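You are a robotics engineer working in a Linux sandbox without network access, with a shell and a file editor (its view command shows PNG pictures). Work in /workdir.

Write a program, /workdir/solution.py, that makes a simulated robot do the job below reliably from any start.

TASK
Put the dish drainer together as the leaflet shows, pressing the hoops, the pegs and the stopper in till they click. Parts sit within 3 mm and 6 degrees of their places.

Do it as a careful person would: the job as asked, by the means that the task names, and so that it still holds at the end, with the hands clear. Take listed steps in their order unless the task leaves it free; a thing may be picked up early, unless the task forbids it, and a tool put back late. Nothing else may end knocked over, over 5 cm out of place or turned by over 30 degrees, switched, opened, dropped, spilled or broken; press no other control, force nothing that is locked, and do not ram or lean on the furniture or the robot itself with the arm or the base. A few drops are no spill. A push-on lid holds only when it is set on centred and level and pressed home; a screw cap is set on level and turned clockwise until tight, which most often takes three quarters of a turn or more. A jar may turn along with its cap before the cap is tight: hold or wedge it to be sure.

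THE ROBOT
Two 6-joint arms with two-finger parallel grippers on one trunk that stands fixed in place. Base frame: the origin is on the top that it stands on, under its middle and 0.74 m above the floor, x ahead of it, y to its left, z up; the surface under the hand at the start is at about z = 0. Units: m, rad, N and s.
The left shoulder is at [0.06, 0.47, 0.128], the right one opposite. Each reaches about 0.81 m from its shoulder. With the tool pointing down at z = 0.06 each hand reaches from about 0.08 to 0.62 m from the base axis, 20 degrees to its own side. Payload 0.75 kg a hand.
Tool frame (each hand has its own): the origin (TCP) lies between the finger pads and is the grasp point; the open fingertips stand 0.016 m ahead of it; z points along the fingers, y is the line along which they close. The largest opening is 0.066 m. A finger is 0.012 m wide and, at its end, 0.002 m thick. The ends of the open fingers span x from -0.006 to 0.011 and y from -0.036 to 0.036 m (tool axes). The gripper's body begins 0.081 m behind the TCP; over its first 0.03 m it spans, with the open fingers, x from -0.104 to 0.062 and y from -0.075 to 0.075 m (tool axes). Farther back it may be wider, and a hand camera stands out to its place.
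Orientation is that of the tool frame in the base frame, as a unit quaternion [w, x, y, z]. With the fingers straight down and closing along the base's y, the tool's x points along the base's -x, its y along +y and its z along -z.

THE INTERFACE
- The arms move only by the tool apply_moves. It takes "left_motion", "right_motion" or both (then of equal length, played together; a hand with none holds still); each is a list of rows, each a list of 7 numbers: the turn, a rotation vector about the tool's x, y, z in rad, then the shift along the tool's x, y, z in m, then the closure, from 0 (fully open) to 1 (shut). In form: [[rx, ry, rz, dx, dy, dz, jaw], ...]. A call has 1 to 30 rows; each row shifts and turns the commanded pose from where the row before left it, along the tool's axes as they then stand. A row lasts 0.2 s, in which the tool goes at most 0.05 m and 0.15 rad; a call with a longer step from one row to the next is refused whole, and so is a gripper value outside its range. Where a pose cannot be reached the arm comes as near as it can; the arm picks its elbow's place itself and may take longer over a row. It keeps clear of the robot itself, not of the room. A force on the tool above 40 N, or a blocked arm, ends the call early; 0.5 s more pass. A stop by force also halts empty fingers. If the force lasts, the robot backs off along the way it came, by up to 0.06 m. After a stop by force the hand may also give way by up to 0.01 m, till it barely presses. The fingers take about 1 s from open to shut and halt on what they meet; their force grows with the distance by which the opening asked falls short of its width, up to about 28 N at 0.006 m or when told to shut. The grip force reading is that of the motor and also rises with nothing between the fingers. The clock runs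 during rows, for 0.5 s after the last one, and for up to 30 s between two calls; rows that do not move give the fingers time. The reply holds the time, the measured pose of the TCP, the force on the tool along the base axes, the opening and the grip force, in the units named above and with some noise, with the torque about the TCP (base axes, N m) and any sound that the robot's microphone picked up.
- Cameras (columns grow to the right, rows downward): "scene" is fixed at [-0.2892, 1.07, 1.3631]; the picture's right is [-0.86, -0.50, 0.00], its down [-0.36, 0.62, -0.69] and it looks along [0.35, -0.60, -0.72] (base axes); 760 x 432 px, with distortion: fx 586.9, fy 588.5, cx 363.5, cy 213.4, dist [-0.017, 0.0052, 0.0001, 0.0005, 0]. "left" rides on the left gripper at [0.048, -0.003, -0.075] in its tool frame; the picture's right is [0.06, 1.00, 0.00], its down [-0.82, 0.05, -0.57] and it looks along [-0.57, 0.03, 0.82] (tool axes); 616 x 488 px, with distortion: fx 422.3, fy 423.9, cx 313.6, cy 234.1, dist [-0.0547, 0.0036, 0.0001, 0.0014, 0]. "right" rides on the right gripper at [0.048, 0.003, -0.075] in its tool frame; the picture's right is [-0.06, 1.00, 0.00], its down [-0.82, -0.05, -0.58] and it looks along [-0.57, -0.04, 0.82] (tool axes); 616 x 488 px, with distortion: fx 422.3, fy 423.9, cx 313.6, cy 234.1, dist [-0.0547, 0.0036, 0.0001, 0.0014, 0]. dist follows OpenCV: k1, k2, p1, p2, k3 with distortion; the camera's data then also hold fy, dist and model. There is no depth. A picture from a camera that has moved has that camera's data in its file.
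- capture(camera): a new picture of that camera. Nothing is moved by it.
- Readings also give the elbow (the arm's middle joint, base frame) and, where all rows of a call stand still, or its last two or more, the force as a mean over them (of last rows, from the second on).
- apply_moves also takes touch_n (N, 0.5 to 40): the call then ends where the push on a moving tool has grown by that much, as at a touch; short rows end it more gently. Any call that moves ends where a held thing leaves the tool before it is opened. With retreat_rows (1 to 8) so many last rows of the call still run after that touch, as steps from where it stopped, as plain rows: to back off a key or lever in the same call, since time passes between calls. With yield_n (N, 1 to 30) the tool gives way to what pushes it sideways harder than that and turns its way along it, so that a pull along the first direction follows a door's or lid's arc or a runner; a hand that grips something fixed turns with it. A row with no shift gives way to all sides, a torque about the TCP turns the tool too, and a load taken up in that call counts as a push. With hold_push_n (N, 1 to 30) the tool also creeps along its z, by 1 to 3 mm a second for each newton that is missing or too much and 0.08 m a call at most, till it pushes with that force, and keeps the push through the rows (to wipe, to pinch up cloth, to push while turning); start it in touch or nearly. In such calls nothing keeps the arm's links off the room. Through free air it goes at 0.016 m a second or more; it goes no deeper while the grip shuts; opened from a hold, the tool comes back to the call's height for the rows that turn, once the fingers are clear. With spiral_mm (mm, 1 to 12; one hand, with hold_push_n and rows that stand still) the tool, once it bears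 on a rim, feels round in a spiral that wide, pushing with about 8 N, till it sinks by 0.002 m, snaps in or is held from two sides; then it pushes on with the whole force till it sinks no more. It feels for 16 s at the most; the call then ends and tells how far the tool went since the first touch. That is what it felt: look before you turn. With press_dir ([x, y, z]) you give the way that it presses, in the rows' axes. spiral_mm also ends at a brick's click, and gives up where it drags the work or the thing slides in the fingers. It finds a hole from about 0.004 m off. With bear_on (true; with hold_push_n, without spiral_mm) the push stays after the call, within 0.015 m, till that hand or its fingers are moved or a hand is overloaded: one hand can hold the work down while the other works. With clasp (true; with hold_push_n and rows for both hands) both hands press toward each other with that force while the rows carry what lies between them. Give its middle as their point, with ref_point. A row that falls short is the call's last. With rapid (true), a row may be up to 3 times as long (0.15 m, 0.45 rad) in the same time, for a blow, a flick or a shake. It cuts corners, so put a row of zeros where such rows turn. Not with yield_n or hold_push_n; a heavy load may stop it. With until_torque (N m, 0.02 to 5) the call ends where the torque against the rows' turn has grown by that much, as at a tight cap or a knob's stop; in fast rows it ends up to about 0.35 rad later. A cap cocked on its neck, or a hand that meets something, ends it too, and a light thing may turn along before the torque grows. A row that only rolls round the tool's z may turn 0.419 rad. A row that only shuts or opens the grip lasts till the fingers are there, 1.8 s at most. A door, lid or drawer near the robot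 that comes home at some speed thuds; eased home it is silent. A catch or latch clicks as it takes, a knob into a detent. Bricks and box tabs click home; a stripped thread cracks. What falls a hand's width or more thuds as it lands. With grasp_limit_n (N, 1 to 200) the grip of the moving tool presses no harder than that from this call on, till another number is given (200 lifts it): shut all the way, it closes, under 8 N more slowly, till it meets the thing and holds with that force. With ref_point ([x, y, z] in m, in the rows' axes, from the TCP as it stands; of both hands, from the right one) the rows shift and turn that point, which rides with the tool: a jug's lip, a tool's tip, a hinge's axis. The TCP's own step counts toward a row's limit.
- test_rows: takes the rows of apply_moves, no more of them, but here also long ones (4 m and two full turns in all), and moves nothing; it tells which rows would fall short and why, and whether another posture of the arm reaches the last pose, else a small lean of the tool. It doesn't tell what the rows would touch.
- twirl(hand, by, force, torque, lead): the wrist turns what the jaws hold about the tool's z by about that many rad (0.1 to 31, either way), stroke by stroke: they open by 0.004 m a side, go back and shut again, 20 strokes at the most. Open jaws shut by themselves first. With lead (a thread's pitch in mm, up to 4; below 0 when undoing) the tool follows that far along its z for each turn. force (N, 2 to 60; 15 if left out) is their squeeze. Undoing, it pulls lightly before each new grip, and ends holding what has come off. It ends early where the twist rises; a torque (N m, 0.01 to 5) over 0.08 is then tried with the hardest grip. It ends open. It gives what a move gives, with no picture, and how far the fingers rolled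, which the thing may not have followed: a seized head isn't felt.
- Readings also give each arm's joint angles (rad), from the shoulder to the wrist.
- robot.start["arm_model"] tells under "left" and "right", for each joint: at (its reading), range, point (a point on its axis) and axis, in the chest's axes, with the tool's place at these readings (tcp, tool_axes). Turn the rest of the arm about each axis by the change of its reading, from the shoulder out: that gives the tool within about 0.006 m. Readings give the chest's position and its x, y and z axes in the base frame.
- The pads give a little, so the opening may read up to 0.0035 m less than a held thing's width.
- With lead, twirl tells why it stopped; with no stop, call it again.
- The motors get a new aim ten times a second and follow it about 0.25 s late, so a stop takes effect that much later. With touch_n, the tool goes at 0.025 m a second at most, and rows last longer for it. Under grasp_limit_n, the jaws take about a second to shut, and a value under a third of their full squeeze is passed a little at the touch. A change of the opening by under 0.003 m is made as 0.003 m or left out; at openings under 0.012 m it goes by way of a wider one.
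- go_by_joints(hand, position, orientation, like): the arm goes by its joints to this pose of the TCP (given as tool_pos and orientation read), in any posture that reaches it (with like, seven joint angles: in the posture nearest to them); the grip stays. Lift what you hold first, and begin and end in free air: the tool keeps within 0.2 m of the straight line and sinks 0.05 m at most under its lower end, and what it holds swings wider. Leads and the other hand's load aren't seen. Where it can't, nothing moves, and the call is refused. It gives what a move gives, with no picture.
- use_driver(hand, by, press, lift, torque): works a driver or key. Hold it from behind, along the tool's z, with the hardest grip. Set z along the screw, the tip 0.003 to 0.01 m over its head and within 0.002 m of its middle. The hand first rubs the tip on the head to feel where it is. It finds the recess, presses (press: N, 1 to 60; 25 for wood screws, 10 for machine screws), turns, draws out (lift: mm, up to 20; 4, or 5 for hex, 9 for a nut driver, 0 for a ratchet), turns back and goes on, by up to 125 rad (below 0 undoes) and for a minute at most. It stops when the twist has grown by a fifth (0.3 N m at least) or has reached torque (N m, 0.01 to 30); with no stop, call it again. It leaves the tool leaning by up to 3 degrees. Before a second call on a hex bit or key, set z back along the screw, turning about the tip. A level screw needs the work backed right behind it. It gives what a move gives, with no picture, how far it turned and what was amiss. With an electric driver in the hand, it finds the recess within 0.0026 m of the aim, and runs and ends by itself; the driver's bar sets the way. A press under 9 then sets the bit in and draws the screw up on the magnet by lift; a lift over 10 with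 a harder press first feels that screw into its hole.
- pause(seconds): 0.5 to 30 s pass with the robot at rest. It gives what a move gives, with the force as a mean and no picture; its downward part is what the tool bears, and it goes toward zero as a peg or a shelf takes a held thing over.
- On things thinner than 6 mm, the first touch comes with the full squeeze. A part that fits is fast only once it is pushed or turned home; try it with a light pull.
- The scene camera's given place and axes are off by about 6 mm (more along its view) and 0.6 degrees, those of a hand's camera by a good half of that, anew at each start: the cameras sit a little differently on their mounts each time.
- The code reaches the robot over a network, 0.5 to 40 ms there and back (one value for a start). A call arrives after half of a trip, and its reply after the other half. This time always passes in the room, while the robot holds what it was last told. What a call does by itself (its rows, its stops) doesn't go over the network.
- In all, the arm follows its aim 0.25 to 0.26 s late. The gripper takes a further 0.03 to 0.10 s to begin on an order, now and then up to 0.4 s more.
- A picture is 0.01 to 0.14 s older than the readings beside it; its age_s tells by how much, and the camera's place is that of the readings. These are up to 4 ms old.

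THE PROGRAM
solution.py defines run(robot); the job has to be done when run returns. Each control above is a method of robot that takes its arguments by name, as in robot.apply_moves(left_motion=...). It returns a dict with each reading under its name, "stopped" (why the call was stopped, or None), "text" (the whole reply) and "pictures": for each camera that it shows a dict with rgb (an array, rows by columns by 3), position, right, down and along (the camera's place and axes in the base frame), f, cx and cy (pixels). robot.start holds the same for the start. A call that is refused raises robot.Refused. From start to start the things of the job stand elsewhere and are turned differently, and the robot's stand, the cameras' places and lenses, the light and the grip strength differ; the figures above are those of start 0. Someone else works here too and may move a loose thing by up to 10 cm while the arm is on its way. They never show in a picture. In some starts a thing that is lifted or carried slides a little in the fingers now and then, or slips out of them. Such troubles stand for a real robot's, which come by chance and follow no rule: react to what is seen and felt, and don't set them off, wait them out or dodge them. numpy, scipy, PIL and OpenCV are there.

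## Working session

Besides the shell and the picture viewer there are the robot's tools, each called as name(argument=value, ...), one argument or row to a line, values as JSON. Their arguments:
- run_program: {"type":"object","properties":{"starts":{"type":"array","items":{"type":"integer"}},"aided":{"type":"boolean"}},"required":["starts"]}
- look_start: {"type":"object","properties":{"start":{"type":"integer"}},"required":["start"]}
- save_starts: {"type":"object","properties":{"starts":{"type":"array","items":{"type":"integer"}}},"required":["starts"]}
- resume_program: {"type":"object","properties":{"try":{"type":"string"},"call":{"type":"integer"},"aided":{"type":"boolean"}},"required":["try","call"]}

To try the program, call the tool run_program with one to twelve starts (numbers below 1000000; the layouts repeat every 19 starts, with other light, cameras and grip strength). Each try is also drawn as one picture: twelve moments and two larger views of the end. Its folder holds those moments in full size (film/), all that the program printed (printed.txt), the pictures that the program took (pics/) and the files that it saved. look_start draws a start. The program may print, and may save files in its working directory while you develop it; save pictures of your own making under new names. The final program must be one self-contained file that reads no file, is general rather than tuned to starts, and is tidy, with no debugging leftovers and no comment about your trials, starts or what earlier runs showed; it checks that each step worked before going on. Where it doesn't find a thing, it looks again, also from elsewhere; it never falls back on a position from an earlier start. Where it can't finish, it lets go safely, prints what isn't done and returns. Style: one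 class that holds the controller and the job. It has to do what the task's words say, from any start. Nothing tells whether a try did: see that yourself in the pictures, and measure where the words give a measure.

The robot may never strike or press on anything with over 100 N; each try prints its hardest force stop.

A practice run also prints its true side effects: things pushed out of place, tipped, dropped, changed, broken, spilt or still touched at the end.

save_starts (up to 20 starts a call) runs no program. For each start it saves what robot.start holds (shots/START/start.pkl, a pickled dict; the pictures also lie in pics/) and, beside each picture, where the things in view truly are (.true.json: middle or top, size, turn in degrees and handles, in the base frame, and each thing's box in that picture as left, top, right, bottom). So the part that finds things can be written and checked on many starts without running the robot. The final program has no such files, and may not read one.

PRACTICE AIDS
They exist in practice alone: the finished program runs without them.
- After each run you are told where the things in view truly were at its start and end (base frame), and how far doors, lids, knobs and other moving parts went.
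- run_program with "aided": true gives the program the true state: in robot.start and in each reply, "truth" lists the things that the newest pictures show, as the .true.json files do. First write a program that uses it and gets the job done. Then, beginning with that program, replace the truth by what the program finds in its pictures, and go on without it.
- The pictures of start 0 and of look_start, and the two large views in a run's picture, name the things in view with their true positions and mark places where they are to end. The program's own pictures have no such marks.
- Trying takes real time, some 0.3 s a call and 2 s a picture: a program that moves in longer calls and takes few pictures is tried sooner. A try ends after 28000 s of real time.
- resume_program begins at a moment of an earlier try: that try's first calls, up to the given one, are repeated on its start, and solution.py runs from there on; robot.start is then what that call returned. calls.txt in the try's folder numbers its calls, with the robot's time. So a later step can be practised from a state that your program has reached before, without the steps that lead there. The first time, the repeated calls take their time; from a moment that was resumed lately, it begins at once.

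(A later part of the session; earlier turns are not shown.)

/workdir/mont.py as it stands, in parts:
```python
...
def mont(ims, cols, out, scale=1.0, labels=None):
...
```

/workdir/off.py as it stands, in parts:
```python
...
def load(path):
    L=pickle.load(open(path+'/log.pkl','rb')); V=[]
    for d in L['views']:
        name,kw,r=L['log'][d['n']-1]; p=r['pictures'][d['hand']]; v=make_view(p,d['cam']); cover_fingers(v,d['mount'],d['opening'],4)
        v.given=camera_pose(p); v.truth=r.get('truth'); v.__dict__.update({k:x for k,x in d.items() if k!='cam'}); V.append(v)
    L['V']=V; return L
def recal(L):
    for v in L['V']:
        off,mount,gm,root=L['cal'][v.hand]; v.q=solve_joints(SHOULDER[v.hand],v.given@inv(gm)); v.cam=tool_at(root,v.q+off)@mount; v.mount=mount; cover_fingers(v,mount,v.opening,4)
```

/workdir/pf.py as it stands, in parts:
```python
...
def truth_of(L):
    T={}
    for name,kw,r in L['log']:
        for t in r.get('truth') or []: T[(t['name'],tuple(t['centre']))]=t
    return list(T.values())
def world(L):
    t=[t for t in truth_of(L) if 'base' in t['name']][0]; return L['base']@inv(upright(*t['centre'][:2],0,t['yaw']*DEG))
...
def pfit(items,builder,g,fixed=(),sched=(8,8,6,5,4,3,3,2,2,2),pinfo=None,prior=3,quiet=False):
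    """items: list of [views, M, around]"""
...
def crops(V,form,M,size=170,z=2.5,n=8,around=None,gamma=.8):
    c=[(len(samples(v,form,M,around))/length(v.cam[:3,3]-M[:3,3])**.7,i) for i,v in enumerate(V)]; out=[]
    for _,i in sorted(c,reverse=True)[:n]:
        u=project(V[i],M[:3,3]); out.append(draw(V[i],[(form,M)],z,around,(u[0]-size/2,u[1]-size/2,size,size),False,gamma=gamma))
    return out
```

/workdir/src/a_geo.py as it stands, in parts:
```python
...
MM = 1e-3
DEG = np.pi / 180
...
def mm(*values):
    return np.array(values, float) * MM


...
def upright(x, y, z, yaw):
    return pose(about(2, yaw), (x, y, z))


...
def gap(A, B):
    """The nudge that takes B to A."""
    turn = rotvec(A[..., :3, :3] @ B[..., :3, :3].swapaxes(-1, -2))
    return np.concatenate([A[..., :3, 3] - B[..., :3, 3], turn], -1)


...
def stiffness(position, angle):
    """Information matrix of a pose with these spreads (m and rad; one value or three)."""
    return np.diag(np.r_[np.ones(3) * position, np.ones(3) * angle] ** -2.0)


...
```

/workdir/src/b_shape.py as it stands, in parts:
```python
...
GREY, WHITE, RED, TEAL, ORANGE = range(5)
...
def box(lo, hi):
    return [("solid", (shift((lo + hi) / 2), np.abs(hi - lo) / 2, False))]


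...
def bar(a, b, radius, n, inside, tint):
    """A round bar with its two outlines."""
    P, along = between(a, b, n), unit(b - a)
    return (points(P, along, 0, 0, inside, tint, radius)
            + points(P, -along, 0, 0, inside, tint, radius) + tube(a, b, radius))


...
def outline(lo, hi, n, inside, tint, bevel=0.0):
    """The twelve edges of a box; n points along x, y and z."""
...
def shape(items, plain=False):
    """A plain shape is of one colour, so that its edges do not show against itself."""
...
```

```bash
cd /workdir && cat src/f_job.py
```

```text
# ------------------------------------------------------------------ the job

# Where a joint comes to rest, from its command, after moving up and after moving down.
LAG = np.array([[-3, -10, -8, -3, -3, -4], [3, 24, 12, 3, 7, 4]]) * 1e-3
HOME = {"left": np.array([-0.7, -0.45, 1.75, 0, 1.84, 0]),
        "right": np.array([0.7, -0.45, 1.75, 0, 1.84, 0])}
# How far off the joints' zeros, the camera's mount and the shoulder's place may be.
ERROR_SPREAD = np.r_[np.array([0.6, 0.6, 0.8, 2.5, 2.5, 2.5]) * DEG,
                     mm(3.5, 3.5, 3.5), np.full(3, 0.35 * DEG), mm(4, 4, 2), np.full(3, 0.3 * DEG)]


class Setback(Exception):
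    """A step did not work out and may be tried again."""


class Job:
    """Controls the two arms and puts the drainer together."""

    def __init__(self, robot):
        self.robot = robot
        self.random = np.random.default_rng(1)
        self.arms = self.left, self.right = [self.new_arm(hand) for hand in HANDS]
        self.left.other, self.right.other = self.right, self.left
        self.fixtures = {"robot": (STAND, np.eye(4)), "unseen": (UNSEEN, np.eye(4))}
        self.base = None
        self.parts = []
        self.take_readings(robot.start)

    def new_arm(self, hand):
        picture = self.robot.start["pictures"][hand]
        mount = inv(read_tool(self.robot.start, hand)) @ camera_pose(picture)
        return Record(hand=hand, offsets=np.zeros(6), lag=LAG.copy(), aim=None, closure=0.0,
                      given_root=SHOULDER[hand], root=SHOULDER[hand],
                      given_mount=mount, mount=mount, view=make_view(picture, mount), held=None)

    # -------------------------------------------------------------- moving

    def take_readings(self, reply):
        self.reply = reply
        for arm in self.arms:
            arm.q = solve_joints(arm.given_root, read_tool(reply, arm.hand)) + arm.offsets
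            arm.tool = tool_at(arm.root, arm.q)
            arm.opening = max(reply[arm.hand + "_opening"], 0.0)
            if arm.held:
                arm.held.pose = arm.tool @ arm.held.in_hand

    def regain_aim(self, arm):
        """Gives the arm an absolute command, so that it is known where the next rows start."""
        aim = arm.q - arm.offsets - arm.lag.mean(0)
        M = tool_at(arm.given_root, aim)
        self.take_readings(self.robot.go_by_joints(
            hand=arm.hand, position=M[:3, 3].tolist(),
            orientation=np.roll(Rotation.from_matrix(M[:3, :3]).as_quat(), 1).tolist(),
            like=self.reply[arm.hand + "_joint angles"]))
        arm.aim = aim

    def send(self, arm, aims, **options):
        """Commands a run of joint angles, one row each."""
        aims = np.vstack([arm.aim, aims])
        jumps = gap(tool_at(arm.root, aims[1:]), tool_at(arm.root, aims[:-1]))
        splits = np.maximum(length(jumps[:, :3]) / 0.046, length(jumps[:, 3:]) / 0.14) // 1 + 1
        aims = np.vstack([aims[0]] + [np.linspace(a, b, int(n) + 1)[1:]
                                      for a, b, n in zip(aims, aims[1:], splits)])
        poses = tool_at(arm.given_root, aims)
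        steps = inv(poses[:-1]) @ poses[1:]
        rows = np.c_[rotvec(steps[:, :3, :3]), steps[:, :3, 3], np.full(len(steps), arm.closure)]
        for first in range(0, len(rows), 30):
            self.take_readings(self.robot.apply_moves(
                **{arm.hand + "_motion": rows[first:first + 30].tolist()}, **options))
            arm.aim = aims[min(first + 30, len(rows))]
            if self.reply["stopped"]:
                raise Setback(f"the {arm.hand} arm was stopped: {self.reply['stopped']}")

    def follow(self, arm, path, learning=0.5, dwell=1):
        """Leads the joints through these true angles, making up for their friction."""
        lag = np.clip(arm.q - arm.offsets - arm.aim, arm.lag[0] - 0.01, arm.lag[1] + 0.01)
        anchor, way, aims = arm.q, np.zeros(6), []
        for q in path:
            moved = np.abs(q - anchor) > 0.8e-3
            way, anchor = np.where(moved, q - anchor, way), np.where(moved, q, anchor)
            lag = np.where(way > 0, arm.lag[0], np.where(way < 0, arm.lag[1], lag))
            aims.append(q - arm.offsets - lag)
        self.send(arm, aims + aims[-1:] * dwell)
        lag = np.clip(arm.q - arm.offsets - arm.aim, 2 * LAG[0] - 0.006, 2.5 * LAG[1] + 0.006)
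        arm.lag += learning * np.array([way > 0, way < 0]) * (lag - arm.lag)
        arm.lag.sort(axis=0)

    def line(self, arm, M, pace=0.008, **options):
        """Moves the tool straight to a pose, `pace` at a row."""
        d = gap(M, arm.tool)
        n = int(max(length(d[:3]), 0.15 * length(d[3:])) / pace) + 1
        path = solve_joints(arm.root, nudge(arm.tool, np.outer(np.arange(1, n + 1) / n, d)))
        if joint_room(path).min() < -0.07:
            raise Setback(f"the {arm.hand} arm cannot reach along its way")
        self.follow(arm, path, **options)

    def settle(self, arm, M, point, within=mm(0.4, 0.4, 1.5), tries=5):
        """Trims the joints until `point`, which rides on the tool, is where pose M has it."""
        for _ in range(tries):
            spot = at(arm.tool, point)
            error = gap(M @ shift(point), arm.tool @ shift(point))
            scale = np.r_[within, np.full(3, 0.6 * DEG)]
            if np.abs(error / scale).max() < 1:
                return
            J = jacobian(arm.root, arm.q, spot) / scale[:, None]
            effort = np.diag(np.array([15, 5, 4, 20, 20, 30]) ** -2.0) * 1e6
            step = np.linalg.solve(J.T @ J + 0.3 * effort, J.T @ (error / scale))
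            self.follow(arm, [arm.q + step], learning=0.8)

    def set_jaws(self, arm, width, **options):
        arm.closure = float(np.clip(1 - width / OPEN, 0, 1))
        self.send(arm, [arm.aim], **options)

    # -------------------------------------------------------------- keeping clear

    def balls_of(self, arm, q=None, opening=None):
        q = arm.q if q is None else q
        hand = hand_balls(arm.opening if opening is None else opening)
        return np.concatenate([placed(tool_at(arm.root, q), hand), link_balls(arm.root, q)], -2)

    def surroundings(self, arm=None, without=(), with_other=True):
        """All that an arm has to keep clear of, or that hides things from its camera."""
        things = list(self.fixtures.values())
        if self.base is not None and "base" not in without:
            things.append((BASE, self.base))
        things += [(part.kind.form, part.pose) for part in self.parts
                   if not any(part is skipped for skipped in without)]
        if arm is None or not with_other:
            return gather(things)
        return gather(things, self.balls_of(arm.other))

    def clearance(self, arm, Q, around, opening=None, load=None):
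        """For each posture, the gap between the arm, with the balls `load` in its hand, and
        the surroundings."""
        balls = self.balls_of(arm, Q, opening)
        body, forearm = balls[:, 2 * len(FINGER_BALLS):-14], balls[:, -10:-4]
        own = length(body[:, :, None, :3] - forearm[:, None, :, :3]) - body[:, :, None, 3]
        if load is not None:
            balls = np.concatenate([balls, placed(tool_at(arm.root, Q), load)], 1)
        gaps = solid_gaps(around, balls).min(1)
        if len(around.balls):
            gaps = np.minimum(gaps, ball_gaps(balls, around.balls).min(1))
        return np.where(own.min((1, 2)) > 0.03, gaps, -0.1)

    def load_of(self, arm):
        return placed(arm.held.in_hand, arm.held.kind.balls) if arm.held else None

    def stations(self, arm, q):
        """Postures that draw the hand up or back from q."""
        M = tool_at(arm.root, q)
        ways = [EZ * d for d in (0.03, 0.07, 0.12, 0.18)] + [-M[:3, 2] * d for d in (0.04, 0.1)]
        leaned = q + np.outer((0.15, 0.3, 0.5), (0, -1, 0.3, 0, 0.7, 0))
        return np.vstack([solve_joints(arm.root, shift(ways) @ M), leaned])

    def route(self, arm, goal, around):
        """A way through free air to a posture, as a list of postures, or None."""
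        load, ends = self.load_of(arm), np.array([arm.q, goal])
        homes = HOME[arm.hand] + np.outer((arm.q[5], goal[5]), np.eye(6)[5])
        nodes = np.vstack([self.stations(arm, arm.q), self.stations(arm, goal), homes])
        scattered = (ends[self.random.integers(2, size=150)] + (0, -0.25, 0, 0, 0, 0)
                     + self.random.normal(size=(150, 6)) * (0.3, 0.2, 0.3, 0.4, 0.4, 0.6))
        nodes = np.vstack([nodes[joint_room(nodes) > 0], scattered[joint_room(scattered) > 0][:14]])
        nodes = np.vstack([ends, nodes[self.clearance(arm, nodes, around, load=load) > 0.006]])
        room, tested = self.clearance(arm, ends, around, load=load), {}

        def leeway(i, j):
            if (i, j) not in tested:
                n = int(joint_distance(nodes[i], nodes[j]) / 0.014) + 3
                Q = np.linspace(nodes[i], nodes[j], n)
                gaps = self.clearance(arm, Q, around, load=load)
                near = np.min(room - 1.5 * MM + 0.15 * joint_distance(Q[:, None], ends), 1)
                tested[i, j] = tested[j, i] = np.min(gaps, where=gaps < near, initial=1.0)
            return tested[i, j]

        for margin in (0.022, 0.012, 0.006):
            cost = joint_distance(nodes[:, None], nodes) + 0.02
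            for _ in range(60):
                way = cheapest_way(cost)
                blocked = next((leg for leg in zip(way, way[1:]) if leeway(*leg) < margin), None)
                if blocked is None:
                    return nodes[way]
                cost[blocked] = cost[blocked[::-1]] = 100
                if cost[way[:-1], way[1:]].min() == 100 and len(tested) > 2 * len(nodes):
                    break
        return None

    def travel(self, arm, goal):
        """Goes to a posture, slowly where it is tight; the other arm makes way if it must."""
        around = self.surroundings(arm, [arm.held])
        way = None
        if ball_gaps(self.balls_of(arm, goal), around.balls).min() > 0:
            way = self.route(arm, goal, around)
        if way is None:
            if joint_distance(arm.other.q, HOME[arm.other.hand]) < 0.05:
                raise Setback(f"there is no free way for the {arm.hand} arm")
            self.travel(arm.other, HOME[arm.other.hand])
            return self.travel(arm, goal)
        Q = np.vstack([way[0]] + [np.linspace(a, b, int(joint_distance(a, b) / 0.006) + 2)[1:]
                                  for a, b in zip(way, way[1:])])
        gaps = minimum_filter1d(self.clearance(arm, Q, around, load=self.load_of(arm)), 9)
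        steps = gap(tool_at(arm.root, Q[1:]), tool_at(arm.root, Q[:-1]))
        sweep_length = np.maximum(length(steps[:, :3]), 0.22 * length(steps[:, 3:]))
        sweep_length = np.maximum(sweep_length, 0.7 * joint_distance(Q[1:], Q[:-1]))
        clock = np.r_[0, np.cumsum(sweep_length / np.clip(0.7 * gaps[1:], 0.006, 0.028) + 1e-6)]
        ticks = np.linspace(0, clock[-1], int(clock[-1]) + 2)[1:]
        ticks = np.r_[ticks[:-1], ticks[-1] - 0.35 * ticks[0], ticks[-1] - 0.1 * ticks[0], ticks[-1]]
        self.follow(arm, np.stack([np.interp(ticks, clock, joint) for joint in Q.T], 1), 0.3)

    # -------------------------------------------------------------- looking

    def look(self, arm):
        picture = self.robot.capture(camera=arm.hand)["pictures"][arm.hand]
        given = camera_pose(picture)
        q = solve_joints(arm.given_root, given @ inv(arm.given_mount))
        arm.view = view = make_view(picture, tool_at(arm.root, q + arm.offsets) @ arm.mount)
        view.given, view.given_mount = given, inv(read_tool(self.reply, arm.hand)) @ given
        cover_fingers(view, arm.mount, arm.opening, 5)
        return view

    def viewpoints(self, arm, target, around, distance, slant, most, margin=0.02, n=3000):
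        """Clear postures from which the camera looks at `target`, within these ranges of
        distance and of angle from straight down."""
        target = target + np.zeros((n, 3))
        draw = self.random.uniform
        back = (about(2, draw(-np.pi, np.pi, n))
                @ about(1, np.arccos(draw(*np.cos(slant[::-1]), n))))
        R = back @ DOWN @ about(2, draw(-np.pi, np.pi, n)) @ about(0, -(12 if arm.opening > 0.04 else 19) * DEG)
        cams = pose(R, target + back[:, :, 2] * draw(*distance, (n, 1)))
        Q = solve_joints(arm.root, cams @ inv(arm.mount))
        Q = Q[(joint_room(Q) > 0.06) & (np.abs(Q[:, 3]) < 1.7)]
        Q = Q[np.argsort(joint_distance(Q, arm.q) + draw(0, 0.5, len(Q)))[:4 * most]]
        if not len(Q):
            return Q
        return Q[self.clearance(arm, Q, around, load=self.load_of(arm)) > margin][:most]

    # -------------------------------------------------------------- learning the arms' errors

    def calibration_misfit(self, x, sights):
        """What joint offsets, camera mounts and a base pose x leave unexplained of the sights."""
        misfit = [x[3:] / np.tile(ERROR_SPREAD, 2)]
        for arm, errors in zip(self.arms, x[3:].reshape(2, 18)):
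            own = [sight for sight in sights if sight.arm is arm]
            if own:
                given, base, spot = (np.array([vars(sight)[key] for sight in own])
                                     for key in ("given", "base", "spot"))
                q = solve_joints(arm.given_root, given @ inv(arm.given_mount)) + errors[:6]
                seen = (tool_at(nudge(arm.given_root, errors[12:]), q)
                        @ nudge(arm.given_mount, errors[6:12]) @ base)
                d = gap(seen @ shift(spot), upright(x[0], x[1], 0, x[2]) @ shift(spot))
                misfit.append((d / np.repeat((0.3 * MM, 0.09 * DEG), 3)).ravel())
        return np.concatenate(misfit)

    def sight_base(self, arm, unknown=False):
        """Looks at the base and tells where it lies in the camera's frame, or gives None."""
        view = self.look(arm)
        if unknown:
            turns = about(2, np.arange(0, 360, 5) * DEG)
            places = grid((0.32, 0.03, 0), (0.18, 0.15, 0), 0.009)
        else:
            turns = about(2, yaw_of(self.base) + np.arange(-10, 11, 2.5) * DEG)
            places = grid(self.base[:3, 3], 0.05, 0.005)
        found = search([view], BASE, turns, places, 8, stiffness(mm(30, 30, 15), 0.06),
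                       tries=8 if unknown else 4, most=120)
        if found.hits < 170 or found.share < 0.62:
            return None
        spot = BASE.edges[samples(view, BASE, found.pose), :3].mean(0)
        return Record(arm=arm, given=view.given, mount=view.given_mount, spot=spot,
                      base=inv(view.cam) @ found.pose, pose=found.pose)

    def telling_posture(self, arm, x, sights):
        """The posture whose sight of the base would tell most about the arm's errors."""
        targets = at(self.base, self.random.uniform(-1, 1, (3000, 3)) * mm(90, 50, 0))
        Q = self.viewpoints(arm, targets, self.surroundings(arm, with_other=False), (0.17, 0.34),
                            (0, 50 * DEG), 80, 0.04)
        cams = tool_at(arm.root, Q) @ arm.mount
        shown = [in_picture(arm.view, project(moved_view(arm.view, cam),
                                              at(self.base, BASE.edges[:, :3]))) for cam in cams]
        keep = np.mean(shown, 1) > min(0.36, np.median(np.mean(shown, 1)))
        planned = [Record(arm=arm, given=tool_at(arm.given_root, q - arm.offsets) @ arm.given_mount,
                          base=inv(cam) @ self.base, spot=np.zeros(3))
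                   for q, cam in zip(Q[keep], cams[keep])]
        known, new = (approx_fprime(x, self.calibration_misfit, 1e-6, group)
                      for group in (sights, planned))
        gain = [np.linalg.slogdet(known.T @ known + J.T @ J)[1]
                for J in new[36:].reshape(-1, 6, len(x))]
        return Q[keep][np.argmax(gain - 1.5 * joint_distance(Q[keep], arm.q))]

    def calibrate(self):
        """Finds the base, and from many sights of it the errors of the joints and cameras."""
        sights, x = [], np.zeros(39)
        for arm in self.arms:
            self.travel(arm.other, HOME[arm.other.hand])
            lost = True
            for _ in range(18):
                if lost:
                    Q = self.viewpoints(arm, (0.32, 0.03, 0), self.surroundings(arm), (0.36, 0.44),
                                        (0, 35 * DEG), 1, 0.04)
                    self.travel(arm, Q[0])
                else:
                    self.travel(arm, self.telling_posture(arm, x, sights))
                sight = self.sight_base(arm, lost and not sights)
                lost = sight is None
                if lost:
                    continue
                if not sights:
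                    x[:3] = *sight.pose[:2, 3], yaw_of(sight.pose)
                sights.append(sight)
                own = np.array([s.mount for s in sights if s.arm is arm])
                arm.given_mount = nudge(own[0], gap(own, own[0]).mean(0))
                solution = least_squares(self.calibration_misfit, x, args=(sights,), x_scale=0.01,
                                         loss="soft_l1", f_scale=2)
                x = solution.x
                for each, errors in zip(self.arms, x[3:].reshape(2, 18)):
                    each.offsets, each.mount = errors[:6], nudge(each.given_mount, errors[6:12])
                    each.root = nudge(each.given_root, errors[12:])
                self.base = upright(x[0], x[1], 0, x[2])
                self.fixtures["unseen"] = unseen_beside(self.base), np.eye(4)
                self.take_readings(self.reply)
                self.note("calibrate", arm.hand, len(own), x, solution.fun)
                if len(own) >= 9:
                    break

    def note(self, *what):
        pass
```

```bash
cd /workdir && cat build.py dev/rec.py dev/e1.py off.py pf.py mock.py t4.py
```

```text
import sys,glob
def lib(): return ''.join(open(f).read() for f in sorted(glob.glob('/workdir/src/*.py')))
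if __name__=='__main__':
    s=lib()
    for f in sys.argv[1:]: s+='\n'+open(f).read()
    open('/workdir/solution.py','w').write(s)

import pickle, time, traceback
np.set_printoptions(precision=2, suppress=True, linewidth=200)
class Rec:
    def __init__(s, robot):
        s.robot=robot; s.start=robot.start; s.Refused=robot.Refused; s.log=[]; s.n=0
    def __getattr__(s, name):
        def call(**kw):
            r=getattr(s.robot,name)(**kw); s.n+=1
            s.log.append((name,kw,{k:v for k,v in r.items() if k!='pictures' or name=='capture'})); return r
        return call
def extra(r): return [l for l in r['text'].split('\n') if l and not l.startswith(('t:','left','right','chest'))]
class Dev(Job):
    def __init__(s, robot):
        s.views=[]; s.tag=''; s.moves=[]; s.t0=time.time(); super().__init__(robot)
    def look(s, arm):
        v=super().look(arm); s.views.append(dict(n=s.robot.n,hand=arm.hand,cam=v.cam,mount=arm.mount,opening=arm.opening,tag=s.tag,tools=[a.tool for a in s.arms],openings=[a.opening for a in s.arms],base=s.base)); return v
    def send(s, arm, aims, **o):
        q0=arm.q
        try: super().send(arm,aims,**o)
        finally:
            s.moves.append((s.robot.n,arm.hand,q0-arm.offsets,arm.q-arm.offsets,arm.aim,np.array(aims),s.tag))
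            if extra(s.reply): print('   #',s.robot.n,extra(s.reply))
    def note(s,*w):
        if w[0]=='calibrate':
            x=w[3]; k=3+18*(w[1]=='right')
            print('cal',s.robot.n,w[1],w[2],'off',x[k:k+6]/DEG,'mount',x[k+6:k+9]/MM,x[k+9:k+12]/DEG,'root',x[k+12:k+15]/MM,'base',x[:2]/MM,round(x[2]/DEG,2),'rms %.2f'%w[4][36:].std(),'%.0fs'%(time.time()-s.t0))
        else: print(s.robot.n,'%.0fs'%(time.time()-s.t0),*w)
    def dump(s):
        pickle.dump(dict(start=s.robot.start,log=s.robot.log,views=s.views,moves=s.moves,base=s.base,cal={a.hand:(a.offsets,a.mount,a.given_mount,a.root) for a in s.arms}),open('log.pkl','wb'))
def run(robot):
    job=Dev(Rec(robot))
    try: exp(job)
    except Exception: traceback.print_exc(file=__import__('sys').stdout)
    finally: job.dump()
def exp(job):
    for arm in job.arms: job.regain_aim(arm); print(job.reply['text'])
    job.calibrate()
    L,R=job.arms
    for arm,c,tag in ((R,(0.34,-0.27,0.03),'tray'),(L,(0.36,0.36,0.05),'rack')):
        job.tag=tag
        for i in range(16):
            tg=np.array(c)+job.random.uniform(-1,1,3)*((0.08,0.06,0) if tag=='tray' else (.12,.02,0))
            Q=job.viewpoints(arm,tg,job.surroundings(arm),(0.3,0.4) if i<3 else (0.17,0.28),(0,40*DEG) if i<3 else (10*DEG,65*DEG),20,0.02)
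            if not len(Q): continue
            job.travel(arm,Q[job.random.integers(len(Q))]); job.look(arm)
        job.tag='leaflet'
        for i in range(3):
            Q=job.viewpoints(arm,(0.62,0.15 if arm is L else -0.1,0.08),job.surroundings(arm),(0.35,0.5),(30*DEG,70*DEG),20,0.02)
            job.travel(arm,Q[job.random.integers(len(Q))]); job.look(arm)
        job.tag='settle'
        for i in range(6):
            p=np.array([job.random.uniform(.25,.4),job.random.uniform(.03,.12)*(1 if arm is L else -1),0.14])+job.base[:3,3]*[0,1,0]*.5
            M=pose(about(2,job.random.uniform(-1,1))@DOWN,p)
            q=solve_joints(arm.hand,shift(EZ*.04)@M)
            if joint_room(q)<0.05: continue
            job.travel(arm,q); pt=mm(0,0,90); f=lambda M:gap(arm.tool@shift(pt),M@shift(pt))*np.r_[1e3,1e3,1e3,57,57,57]
            print('travel',f(shift(EZ*.04)@M)); job.line(arm,M); print(' line',f(M))
            for k in range(4):
                n=job.robot.n; job.settle(arm,M,pt,tries=1)
                if n==job.robot.n: break
                print('  settle',f(M),arm.lag.ravel()*1e3)
            for k in range(3):
                M=shift(-EZ*.005)@M; job.line(arm,M,0.003); print('   down',f(M))
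        job.travel(arm,HOME[arm.hand])
import build,pickle,time,json,sys,glob
from mont import mont
for _f in sorted(glob.glob('/workdir/src/*.py')): exec(compile(open(_f).read(),_f,'exec'))
np.set_printoptions(precision=2,suppress=True,linewidth=200)
def draw(view,things,z=1.5,around=None,crop=None,mask=True,col=(0,255,0),gamma=1):
    src=view.rgb[:,:,::-1]
    if gamma!=1: src=(255*(src/255.)**gamma).astype(np.uint8)
    im=cv2.resize(src,None,fx=z,fy=z,interpolation=cv2.INTER_CUBIC)
    for form,M in things:
        k=samples(view,form,M,around); P,out,_=edges_from(form,at(inv(M),view.cam[:3,3])); _,uv,n=edge_pixels(view,form,k,M,P[k],out[k])
        for u,m in zip(uv,n):
            t=np.array([-m[1],m[0]])*1.0; a=((u-t+0.5)*z-0.5)*16; b=((u+t+0.5)*z-0.5)*16
            cv2.line(im,tuple(a.astype(int).tolist()),tuple(b.astype(int).tolist()),col,1,cv2.LINE_AA,4)
    if mask:
        cs,_=cv2.findContours(cv2.resize((~view.free).astype(np.uint8),im.shape[1::-1],interpolation=cv2.INTER_NEAREST),cv2.RETR_LIST,cv2.CHAIN_APPROX_SIMPLE); cv2.drawContours(im,cs,-1,(255,0,255),1)
    if crop is not None:
        x,y,w,h=[int(c*z) for c in crop]; x=max(0,min(x,im.shape[1]-w)); y=max(0,min(y,im.shape[0]-h)); im=im[y:y+h,x:x+w]
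    return im
def load(path):
    L=pickle.load(open(path+'/log.pkl','rb')); V=[]
    for d in L['views']:
        name,kw,r=L['log'][d['n']-1]; p=r['pictures'][d['hand']]; v=make_view(p,d['cam']); cover_fingers(v,d['mount'],d['opening'],4)
        v.given=camera_pose(p); v.truth=r.get('truth'); v.__dict__.update({k:x for k,x in d.items() if k!='cam'}); V.append(v)
    L['V']=V; return L
def recal(L):
    for v in L['V']:
        off,mount,gm,root=L['cal'][v.hand]; v.q=solve_joints(SHOULDER[v.hand],v.given@inv(gm)); v.cam=tool_at(root,v.q+off)@mount; v.mount=mount; cover_fingers(v,mount,v.opening,4)
from off import *
def truth_of(L):
    T={}
    for name,kw,r in L['log']:
        for t in r.get('truth') or []: T[(t['name'],tuple(t['centre']))]=t
    return list(T.values())
def world(L):
    t=[t for t in truth_of(L) if 'base' in t['name']][0]; return L['base']@inv(upright(*t['centre'][:2],0,t['yaw']*DEG))
def ortho(v,M,ax,rng,res=0.25,gamma=.8,step=10):
    a=np.arange(rng[0],rng[1],res); b=np.arange(rng[3],rng[2],-res); A,B=np.meshgrid(a,b); P=np.zeros(A.shape+(3,)); P[...,ax[0]]=A*MM; P[...,ax[1]]=B*MM
    uv=project(v,at(M,P.reshape(-1,3))).reshape(A.shape+(2,)).astype(np.float32); im=cv2.remap(v.rgb,uv,None,cv2.INTER_CUBIC)[:,:,::-1]; im=(255*(im/255.)**gamma).astype(np.uint8).copy(); ov=im.copy()
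    for t in range(-400,400,step):
        x=int((t-rng[0])/res); cv2.line(ov,(x,0),(x,2000),(255,0,0),1); cv2.putText(im,str(t),(x+1,im.shape[0]-3),0,.35,(0,0,255)); y=int((rng[3]-t)/res); cv2.line(ov,(0,y),(2000,y),(255,0,0),1); cv2.putText(im,str(t),(1,y-1),0,.35,(0,0,255))
    return cv2.addWeighted(im,.75,ov,.25,0)
def pfit(items,builder,g,fixed=(),sched=(8,8,6,5,4,3,3,2,2,2),pinfo=None,prior=3,quiet=False):
    """items: list of [views, M, around]"""
    names=[k for k in g if k not in fixed]; g=dict(g); pinfo=stiffness(.005,.05) if pinfo is None else pinfo; M0=[it[1] for it in items]
    for reach in sched:
        S=builder(Record(**g)); Sd=[builder(Record(**{**g,k:g[k]+.01})) for k in names]; rows=[]; n=len(items); N=6*n+len(names)
        for i,(V,M,around) in enumerate(items):
            for v in V:
                k=samples(v,S,M,around)
                if not len(k): continue
                uv,nm,_=expect(v,S,k,M); d,st,J=measure(v,S,k,M,reach); A=np.zeros((len(k),N)); A[:,6*i:6*i+6]=J
                for j,s in enumerate(Sd): A[:,6*n+j]=np.sum((expect(v,s,k,M)[0]-uv)*nm,1)/.01*(st>0)
                rows.append((d,st,A))
        d,st,A=(np.concatenate(c) for c in zip(*rows)); x=np.zeros(N); P=np.zeros((N,N)); b=np.zeros(N)
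        for i in range(n): P[6*i:6*i+6,6*i:6*i+6]=pinfo; b[6*i:6*i+6]=pinfo@gap(M0[i],items[i][1])
        P[6*n:,6*n:]=np.eye(len(names))/prior**2
        for c in(.8,.5,.3,.3):
            w=np.minimum(st/10,1)**2/(1+((d-A@x)/(c*reach))**2)**2; H=A.T@(A*w[:,None])+P; x=np.linalg.solve(H,A.T@(w*d)+b)
        for i in range(n): items[i][1]=nudge(items[i][1],x[6*i:6*i+6])
        for k,y in zip(names,x[6*n:]): g[k]+=y
    r=d-A@x; ok=(st>2.5)&(abs(r)<1); sd=dict(zip(names,np.sqrt(np.diag(np.linalg.inv(H)))[6*n:]))
    if not quiet: print('inl %.2f n %d sd %.2f'%(ok.mean(),len(ok),r[ok].std()),' '.join('%s=%.2f'%(k,g[k])+('(%.2f)'%sd[k] if k in sd and sd[k]>.15 else '') for k in g))
    return g
def crops(V,form,M,size=170,z=2.5,n=8,around=None,gamma=.8):
    c=[(len(samples(v,form,M,around))/length(v.cam[:3,3]-M[:3,3])**.7,i) for i,v in enumerate(V)]; out=[]
    for _,i in sorted(c,reverse=True)[:n]:
        u=project(V[i],M[:3,3]); out.append(draw(V[i],[(form,M)],z,around,(u[0]-size/2,u[1]-size/2,size,size),False,gamma=gamma))
    return out
from off import *
class MockRobot:
    Refused=RuntimeError
    def __init__(s,k):
        s.start=pickle.load(open(f'shots/{k}/start.pkl','rb')); s.M={h:read_tool(s.start,h) for h in HANDS}; s.o={h:OPEN for h in HANDS}; s.n=0; s.rows=0
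    def reply(s):
        r=dict(stopped=None,text='',t=0); s.n+=1
        for h in HANDS:
            r[h+'_tool_pos']=s.M[h][:3,3]; r[h+'_orientation']=np.roll(Rotation.from_matrix(s.M[h][:3,:3]).as_quat(),1); r[h+'_opening']=s.o[h]; r[h+'_joint angles']=[0]*7
        return r
    def go_by_joints(s,hand,position,orientation,like=None):
        s.M[hand]=pose(Rotation.from_quat(np.roll(orientation,-1)).as_matrix(),position); return s.reply()
    def apply_moves(s,left_motion=(),right_motion=(),**kw):
        for h,rows in zip(HANDS,(left_motion,right_motion)):
            for r in rows:
                assert length(np.array(r[:3]))<=.15 and length(np.array(r[3:6]))<=.05
                s.M[h]=s.M[h]@pose(rot(r[:3]),r[3:6]); s.o[h]=OPEN*(1-r[6]); s.rows+=1
        return s.reply()
    def capture(s,camera):
        p=dict(s.start['pictures'][camera]); C=s.M[camera]@inv(read_tool(s.start,camera))@camera_pose(p)
        p.update(position=C[:3,3],right=C[:3,0],down=C[:3,1],along=C[:3,2]); s.n+=1; return dict(pictures={camera:p})
from mock import *
exec(open('dev/rec.py').read()); exec(open('dev/e1.py').read())
LAG*=0
k=int(sys.argv[1]); T=[t for t in pickle.load(open('truth19.pkl','rb'))[k] if 'base' in t['name']][0]; B=upright(*T['centre'][:2],0,T['yaw']*DEG)
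class M(Dev):
    def sight_base(s,arm,unknown=False):
        v=s.look(arm); print('   shown',len(samples(v,BASE,B)),arm.q,arm.tool[:3,3]); return Record(arm=arm,given=v.given,mount=v.given_mount,spot=np.zeros(3),base=inv(v.given)@B,pose=B)
job=M(Rec(MockRobot(k))); print(tool_at('left',HOME['left'])); exp(job); print(job.robot.robot.rows,job.robot.n,time.time()-job.t0)
```

```bash
cd /workdir && cat mont.py && cat > m1.py <<'E'
from pf import *
L=load('runs/004_start0'); recal(L)
for t in truth_of(L): print({k:v for k,v in t.items() if k not in('box',)})
V=[v for v in L['V'] if v.tag=='tray']
cv2.imwrite('v/a.png',np.vstack([np.hstack([v.rgb[:,:,::-1] for v in V[i:i+3]]) for i in (3,6,9)]))
E
python3 m1.py
```

```text
import cv2, numpy as np, sys
def mont(ims, cols, out, scale=1.0, labels=None):
    ims=[cv2.imread(i) if isinstance(i,str) else i for i in ims]
    ims=[cv2.resize(i,None,fx=scale,fy=scale,interpolation=cv2.INTER_CUBIC if scale>1 else cv2.INTER_AREA) for i in ims]
    h=max(i.shape[0] for i in ims); w=max(i.shape[1] for i in ims)
    rows=(len(ims)+cols-1)//cols
    M=np.zeros((rows*h,cols*w,3),np.uint8)
    for k,i in enumerate(ims):
        if i.ndim==2: i=cv2.cvtColor(i,cv2.COLOR_GRAY2BGR)
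        i=i.copy()
        if labels: cv2.putText(i,str(labels[k]),(4,16),0,0.55,(0,0,255),2)
        M[k//cols*h:k//cols*h+i.shape[0],k%cols*w:k%cols*w+i.shape[1]]=i
    cv2.imwrite(out,M)
if __name__=='__main__':
    out,cols,scale=sys.argv[1],int(sys.argv[2]),float(sys.argv[3])
    mont(sys.argv[4:],cols,out,scale,[s.split('/')[-1][:-4] for s in sys.argv[4:]])
{'name': 'drainer base', 'centre': [0.387, 0.067, 0.018], 'size': [0.36, 0.26, 0.036], 'yaw': -94.0, 'tilt': 0, 'foot_top_z': [0.0, 0.036]}
{'name': 'cutlery holder', 'centre': [0.324, -0.41, 0.054], 'size': [0.054, 0.072, 0.095], 'yaw': 9.0, 'tilt': 10, 'foot_top_z': [0.0, 0.107]}
{'name': 'cutlery divider', 'centre': [0.343, -0.31, 0.066], 'size': [0.047, 0.008, 0.114], 'yaw': -90.0, 'tilt': 0, 'foot_top_z': [0.009, 0.123]}
{'name': 'cutlery holder', 'centre': [0.445, -0.321, 0.057], 'size': [0.054, 0.072, 0.095], 'yaw': 139.0, 'tilt': 0, 'foot_top_z': [0.009, 0.104]}
{'name': 'cutlery divider', 'centre': [0.273, -0.31, 0.066], 'size': [0.047, 0.008, 0.114], 'yaw': -90.0, 'tilt': 0, 'foot_top_z': [0.009, 0.123]}
{'name': 'tall plate hoop', 'centre': [0.492, 0.39, 0.07], 'size': [0.012, 0.108, 0.122], 'yaw': -8.0, 'tilt': 0, 'foot_top_z': [0.009, 0.131]}
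{'name': 'tall plate hoop', 'centre': [0.448, 0.397, 0.07], 'size': [0.012, 0.108, 0.122], 'yaw': -8.0, 'tilt': 0, 'foot_top_z': [0.009, 0.131]}
{'name': 'tall plate hoop', 'centre': [0.403, 0.403, 0.07], 'size': [0.012, 0.108, 0.122], 'yaw': -8.0, 'tilt': 0, 'foot_top_z': [0.009, 0.131]}
{'name': 'low plate hoop', 'centre': [0.359, 0.409, 0.05], 'size': [0.012, 0.108, 0.082], 'yaw': -8.0, 'tilt': 0, 'foot_top_z': [0.009, 0.091]}
{'name': 'low plate hoop', 'centre': [0.314, 0.415, 0.05], 'size': [0.012, 0.108, 0.082], 'yaw': -8.0, 'tilt': 0, 'foot_top_z': [0.009, 0.091]}
{'name': 'low plate hoop', 'centre': [0.269, 0.422, 0.05], 'size': [0.012, 0.108, 0.082], 'yaw': -8.0, 'tilt': 0, 'foot_top_z': [0.009, 0.091]}
{'name': 'low plate hoop', 'centre': [0.225, 0.428, 0.05], 'size': [0.012, 0.108, 0.082], 'yaw': -8.0, 'tilt': 0, 'foot_top_z': [0.009, 0.091]}
{'name': 'glass peg', 'centre': [0.263, -0.187, 0.062], 'size': [0.013, 0.013, 0.105], 'yaw': -90.0, 'tilt': 0, 'foot_top_z': [0.009, 0.114]}
{'name': 'glass peg', 'centre': [0.318, -0.187, 0.062], 'size': [0.013, 0.013, 0.105], 'yaw': -90.0, 'tilt': 0, 'foot_top_z': [0.009, 0.114]}
{'name': 'glass peg', 'centre': [0.373, -0.187, 0.062], 'size': [0.013, 0.013, 0.105], 'yaw': -90.0, 'tilt': 0, 'foot_top_z': [0.009, 0.114]}
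{'name': 'glass peg', 'centre': [0.428, -0.187, 0.062], 'size': [0.013, 0.013, 0.105], 'yaw': -90.0, 'tilt': 0, 'foot_top_z': [0.009, 0.114]}
```

View /workdir/v/a.png

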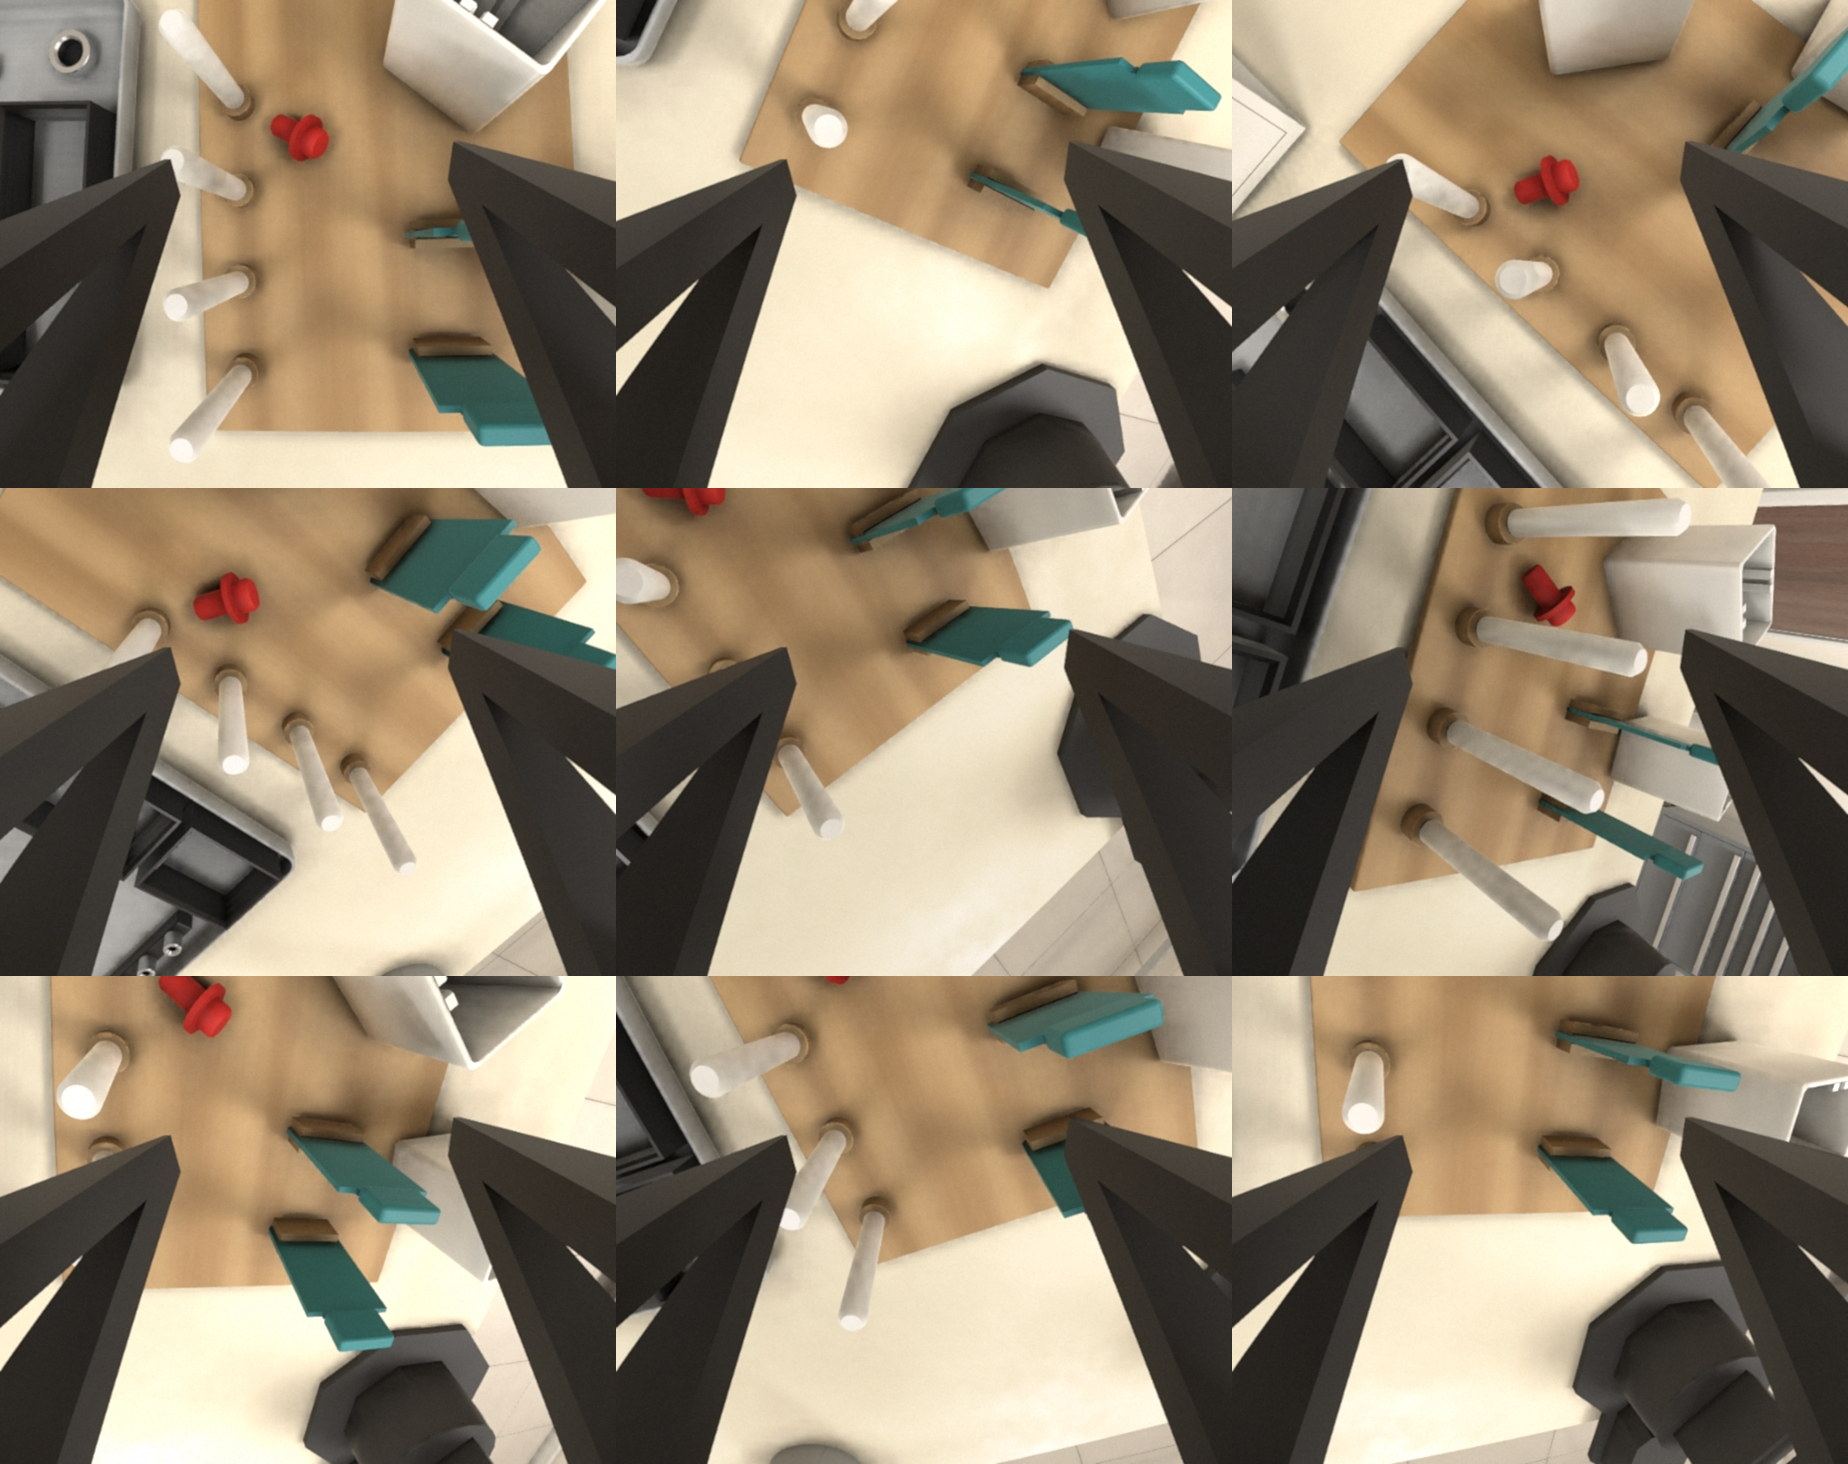

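View /workdir/start0/pics/000_scene.png

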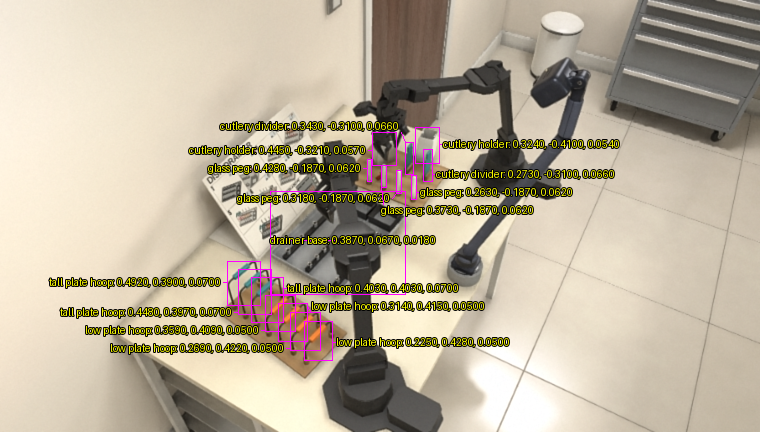

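```bash
cd /workdir && cat > m2.py <<'E'
from pf import *
LS=[load('runs/004_start0'),load('runs/004_start6')]
for L in LS: recal(L); L['W']=world(L); L['T']=truth_of(L)
def inst(name,tag):
    out=[]
    for L in LS:
        V=[v for v in L['V'] if v.tag==tag]
        for t in L['T']:
            if name in t['name']: out.append([V,L['W']@upright(*t['centre'],t['yaw']*DEG),None])
    return out
def arc(c,R,a0,a1,n): 
    a=np.linspace(a0,a1,n+1); return c+R*np.c_[0*a,np.cos(a),np.sin(a)]
def hoop(g,tint,H):
    it=[]; z0=-H/2+19
    for s in (1,-1):
        it+=bar(mm(0,s*g.y,z0),mm(0,s*g.y,g.z-g.R),g.r*MM,int((g.z-g.R-z0)/5),-1,GREY)
        A=arc(mm(0,g.y-g.R,g.z-g.R),g.R*MM,0,np.pi/2,4)*(1,s,1)
        for a,b in zip(A,A[1:]): it+=bar(a,b,g.r*MM,1,-1,GREY)
        it+=bar(mm(0,s*(g.y-g.R),g.z),mm(0,s*g.sy,g.z),g.r*MM,1,-1,GREY)
    it+=box(mm(-g.sx,-g.sy,g.sz-g.sh),mm(g.sx,g.sy,g.sz+g.sh))+outline(mm(-g.sx,-g.sy,g.sz-g.sh),mm(g.sx,g.sy,g.sz+g.sh),(3,10,3),1,tint,.4*MM)
    return shape(it,True)
if __name__=='__main__':
  for name,tint,H in (('low',ORANGE,82),('tall',TEAL,122)):
    I=inst(name,'rack'); g=dict(y=50,z=H/2-6.5,R=15,r=3,sx=6,sy=28,sz=H/2-6,sh=6)
    fx=[] 
    for rep in range(2): g=pfit(I,lambda g:hoop(g,tint,H),g,fixed=('sz',),sched=(6,5,4,3,3,2,2),pinfo=stiffness(.003,.05))
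    S=hoop(Record(**g),tint,H)
    for it,t in zip(I,inst(name,'rack')): print(gap(it[1],t[1])*np.r_[1e3,1e3,1e3,57,57,57])
    mont(crops(I[0][0],S,I[0][1],220,2.2,3)+crops(I[-1][0],S,I[-1][1],220,2.2,3),3,f'v/{name}.png')
E
time python3 m2.py
```

```text
inl 0.80 n 6159 sd 0.48 y=49.91 z=35.11 R=13.98(0.27) r=2.68 sx=5.99 sy=27.11 sz=35.00 sh=6.05
inl 0.80 n 6160 sd 0.48 y=49.91 z=35.13 R=13.98(0.27) r=2.68 sx=5.99 sy=27.11 sz=35.00 sh=6.05
[ 0.67 -0.19 -1.65  0.17 -0.01 -0.32]
[ 1.18  0.32 -1.62 -0.04 -0.02 -0.25]
[ 1.66 -0.13 -1.67  0.11  0.22 -0.17]
[ 1.19  0.28 -1.65  0.5   0.41 -0.22]
[ 0.23 -0.82 -2.05 -0.08 -0.13  0.15]
[ 0.74 -0.6  -2.12  0.06 -0.72  0.26]
[ 0.83 -0.72 -1.99  0.04 -0.49  0.27]
[ 1.15  0.04 -1.77 -0.25 -0.6   0.28]
inl 0.84 n 5326 sd 0.43 y=49.85 z=55.02 R=13.80(0.21) r=2.64 sx=5.83 sy=27.34 sz=55.00 sh=5.84
inl 0.84 n 5327 sd 0.43 y=49.85 z=55.02 R=13.79(0.21) r=2.64 sx=5.82 sy=27.35 sz=55.00 sh=5.85
[ 0.91 -0.54 -0.93  0.12 -0.07 -0.24]
[ 0.66 -1.01 -1.19  0.23 -0.07 -0.24]
[ 1.18 -0.62 -1.35  0.18 -0.03 -0.26]
[ 0.47 -1.46 -1.87 -0.04  0.01  0.25]
[ 0.74 -1.63 -1.97  0.03  0.03  0.15]
[-0.25 -0.84 -1.69  0.08  0.07  0.17]
real	0m13.605s
user	0m15.212s
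sys	0m1.301s
```

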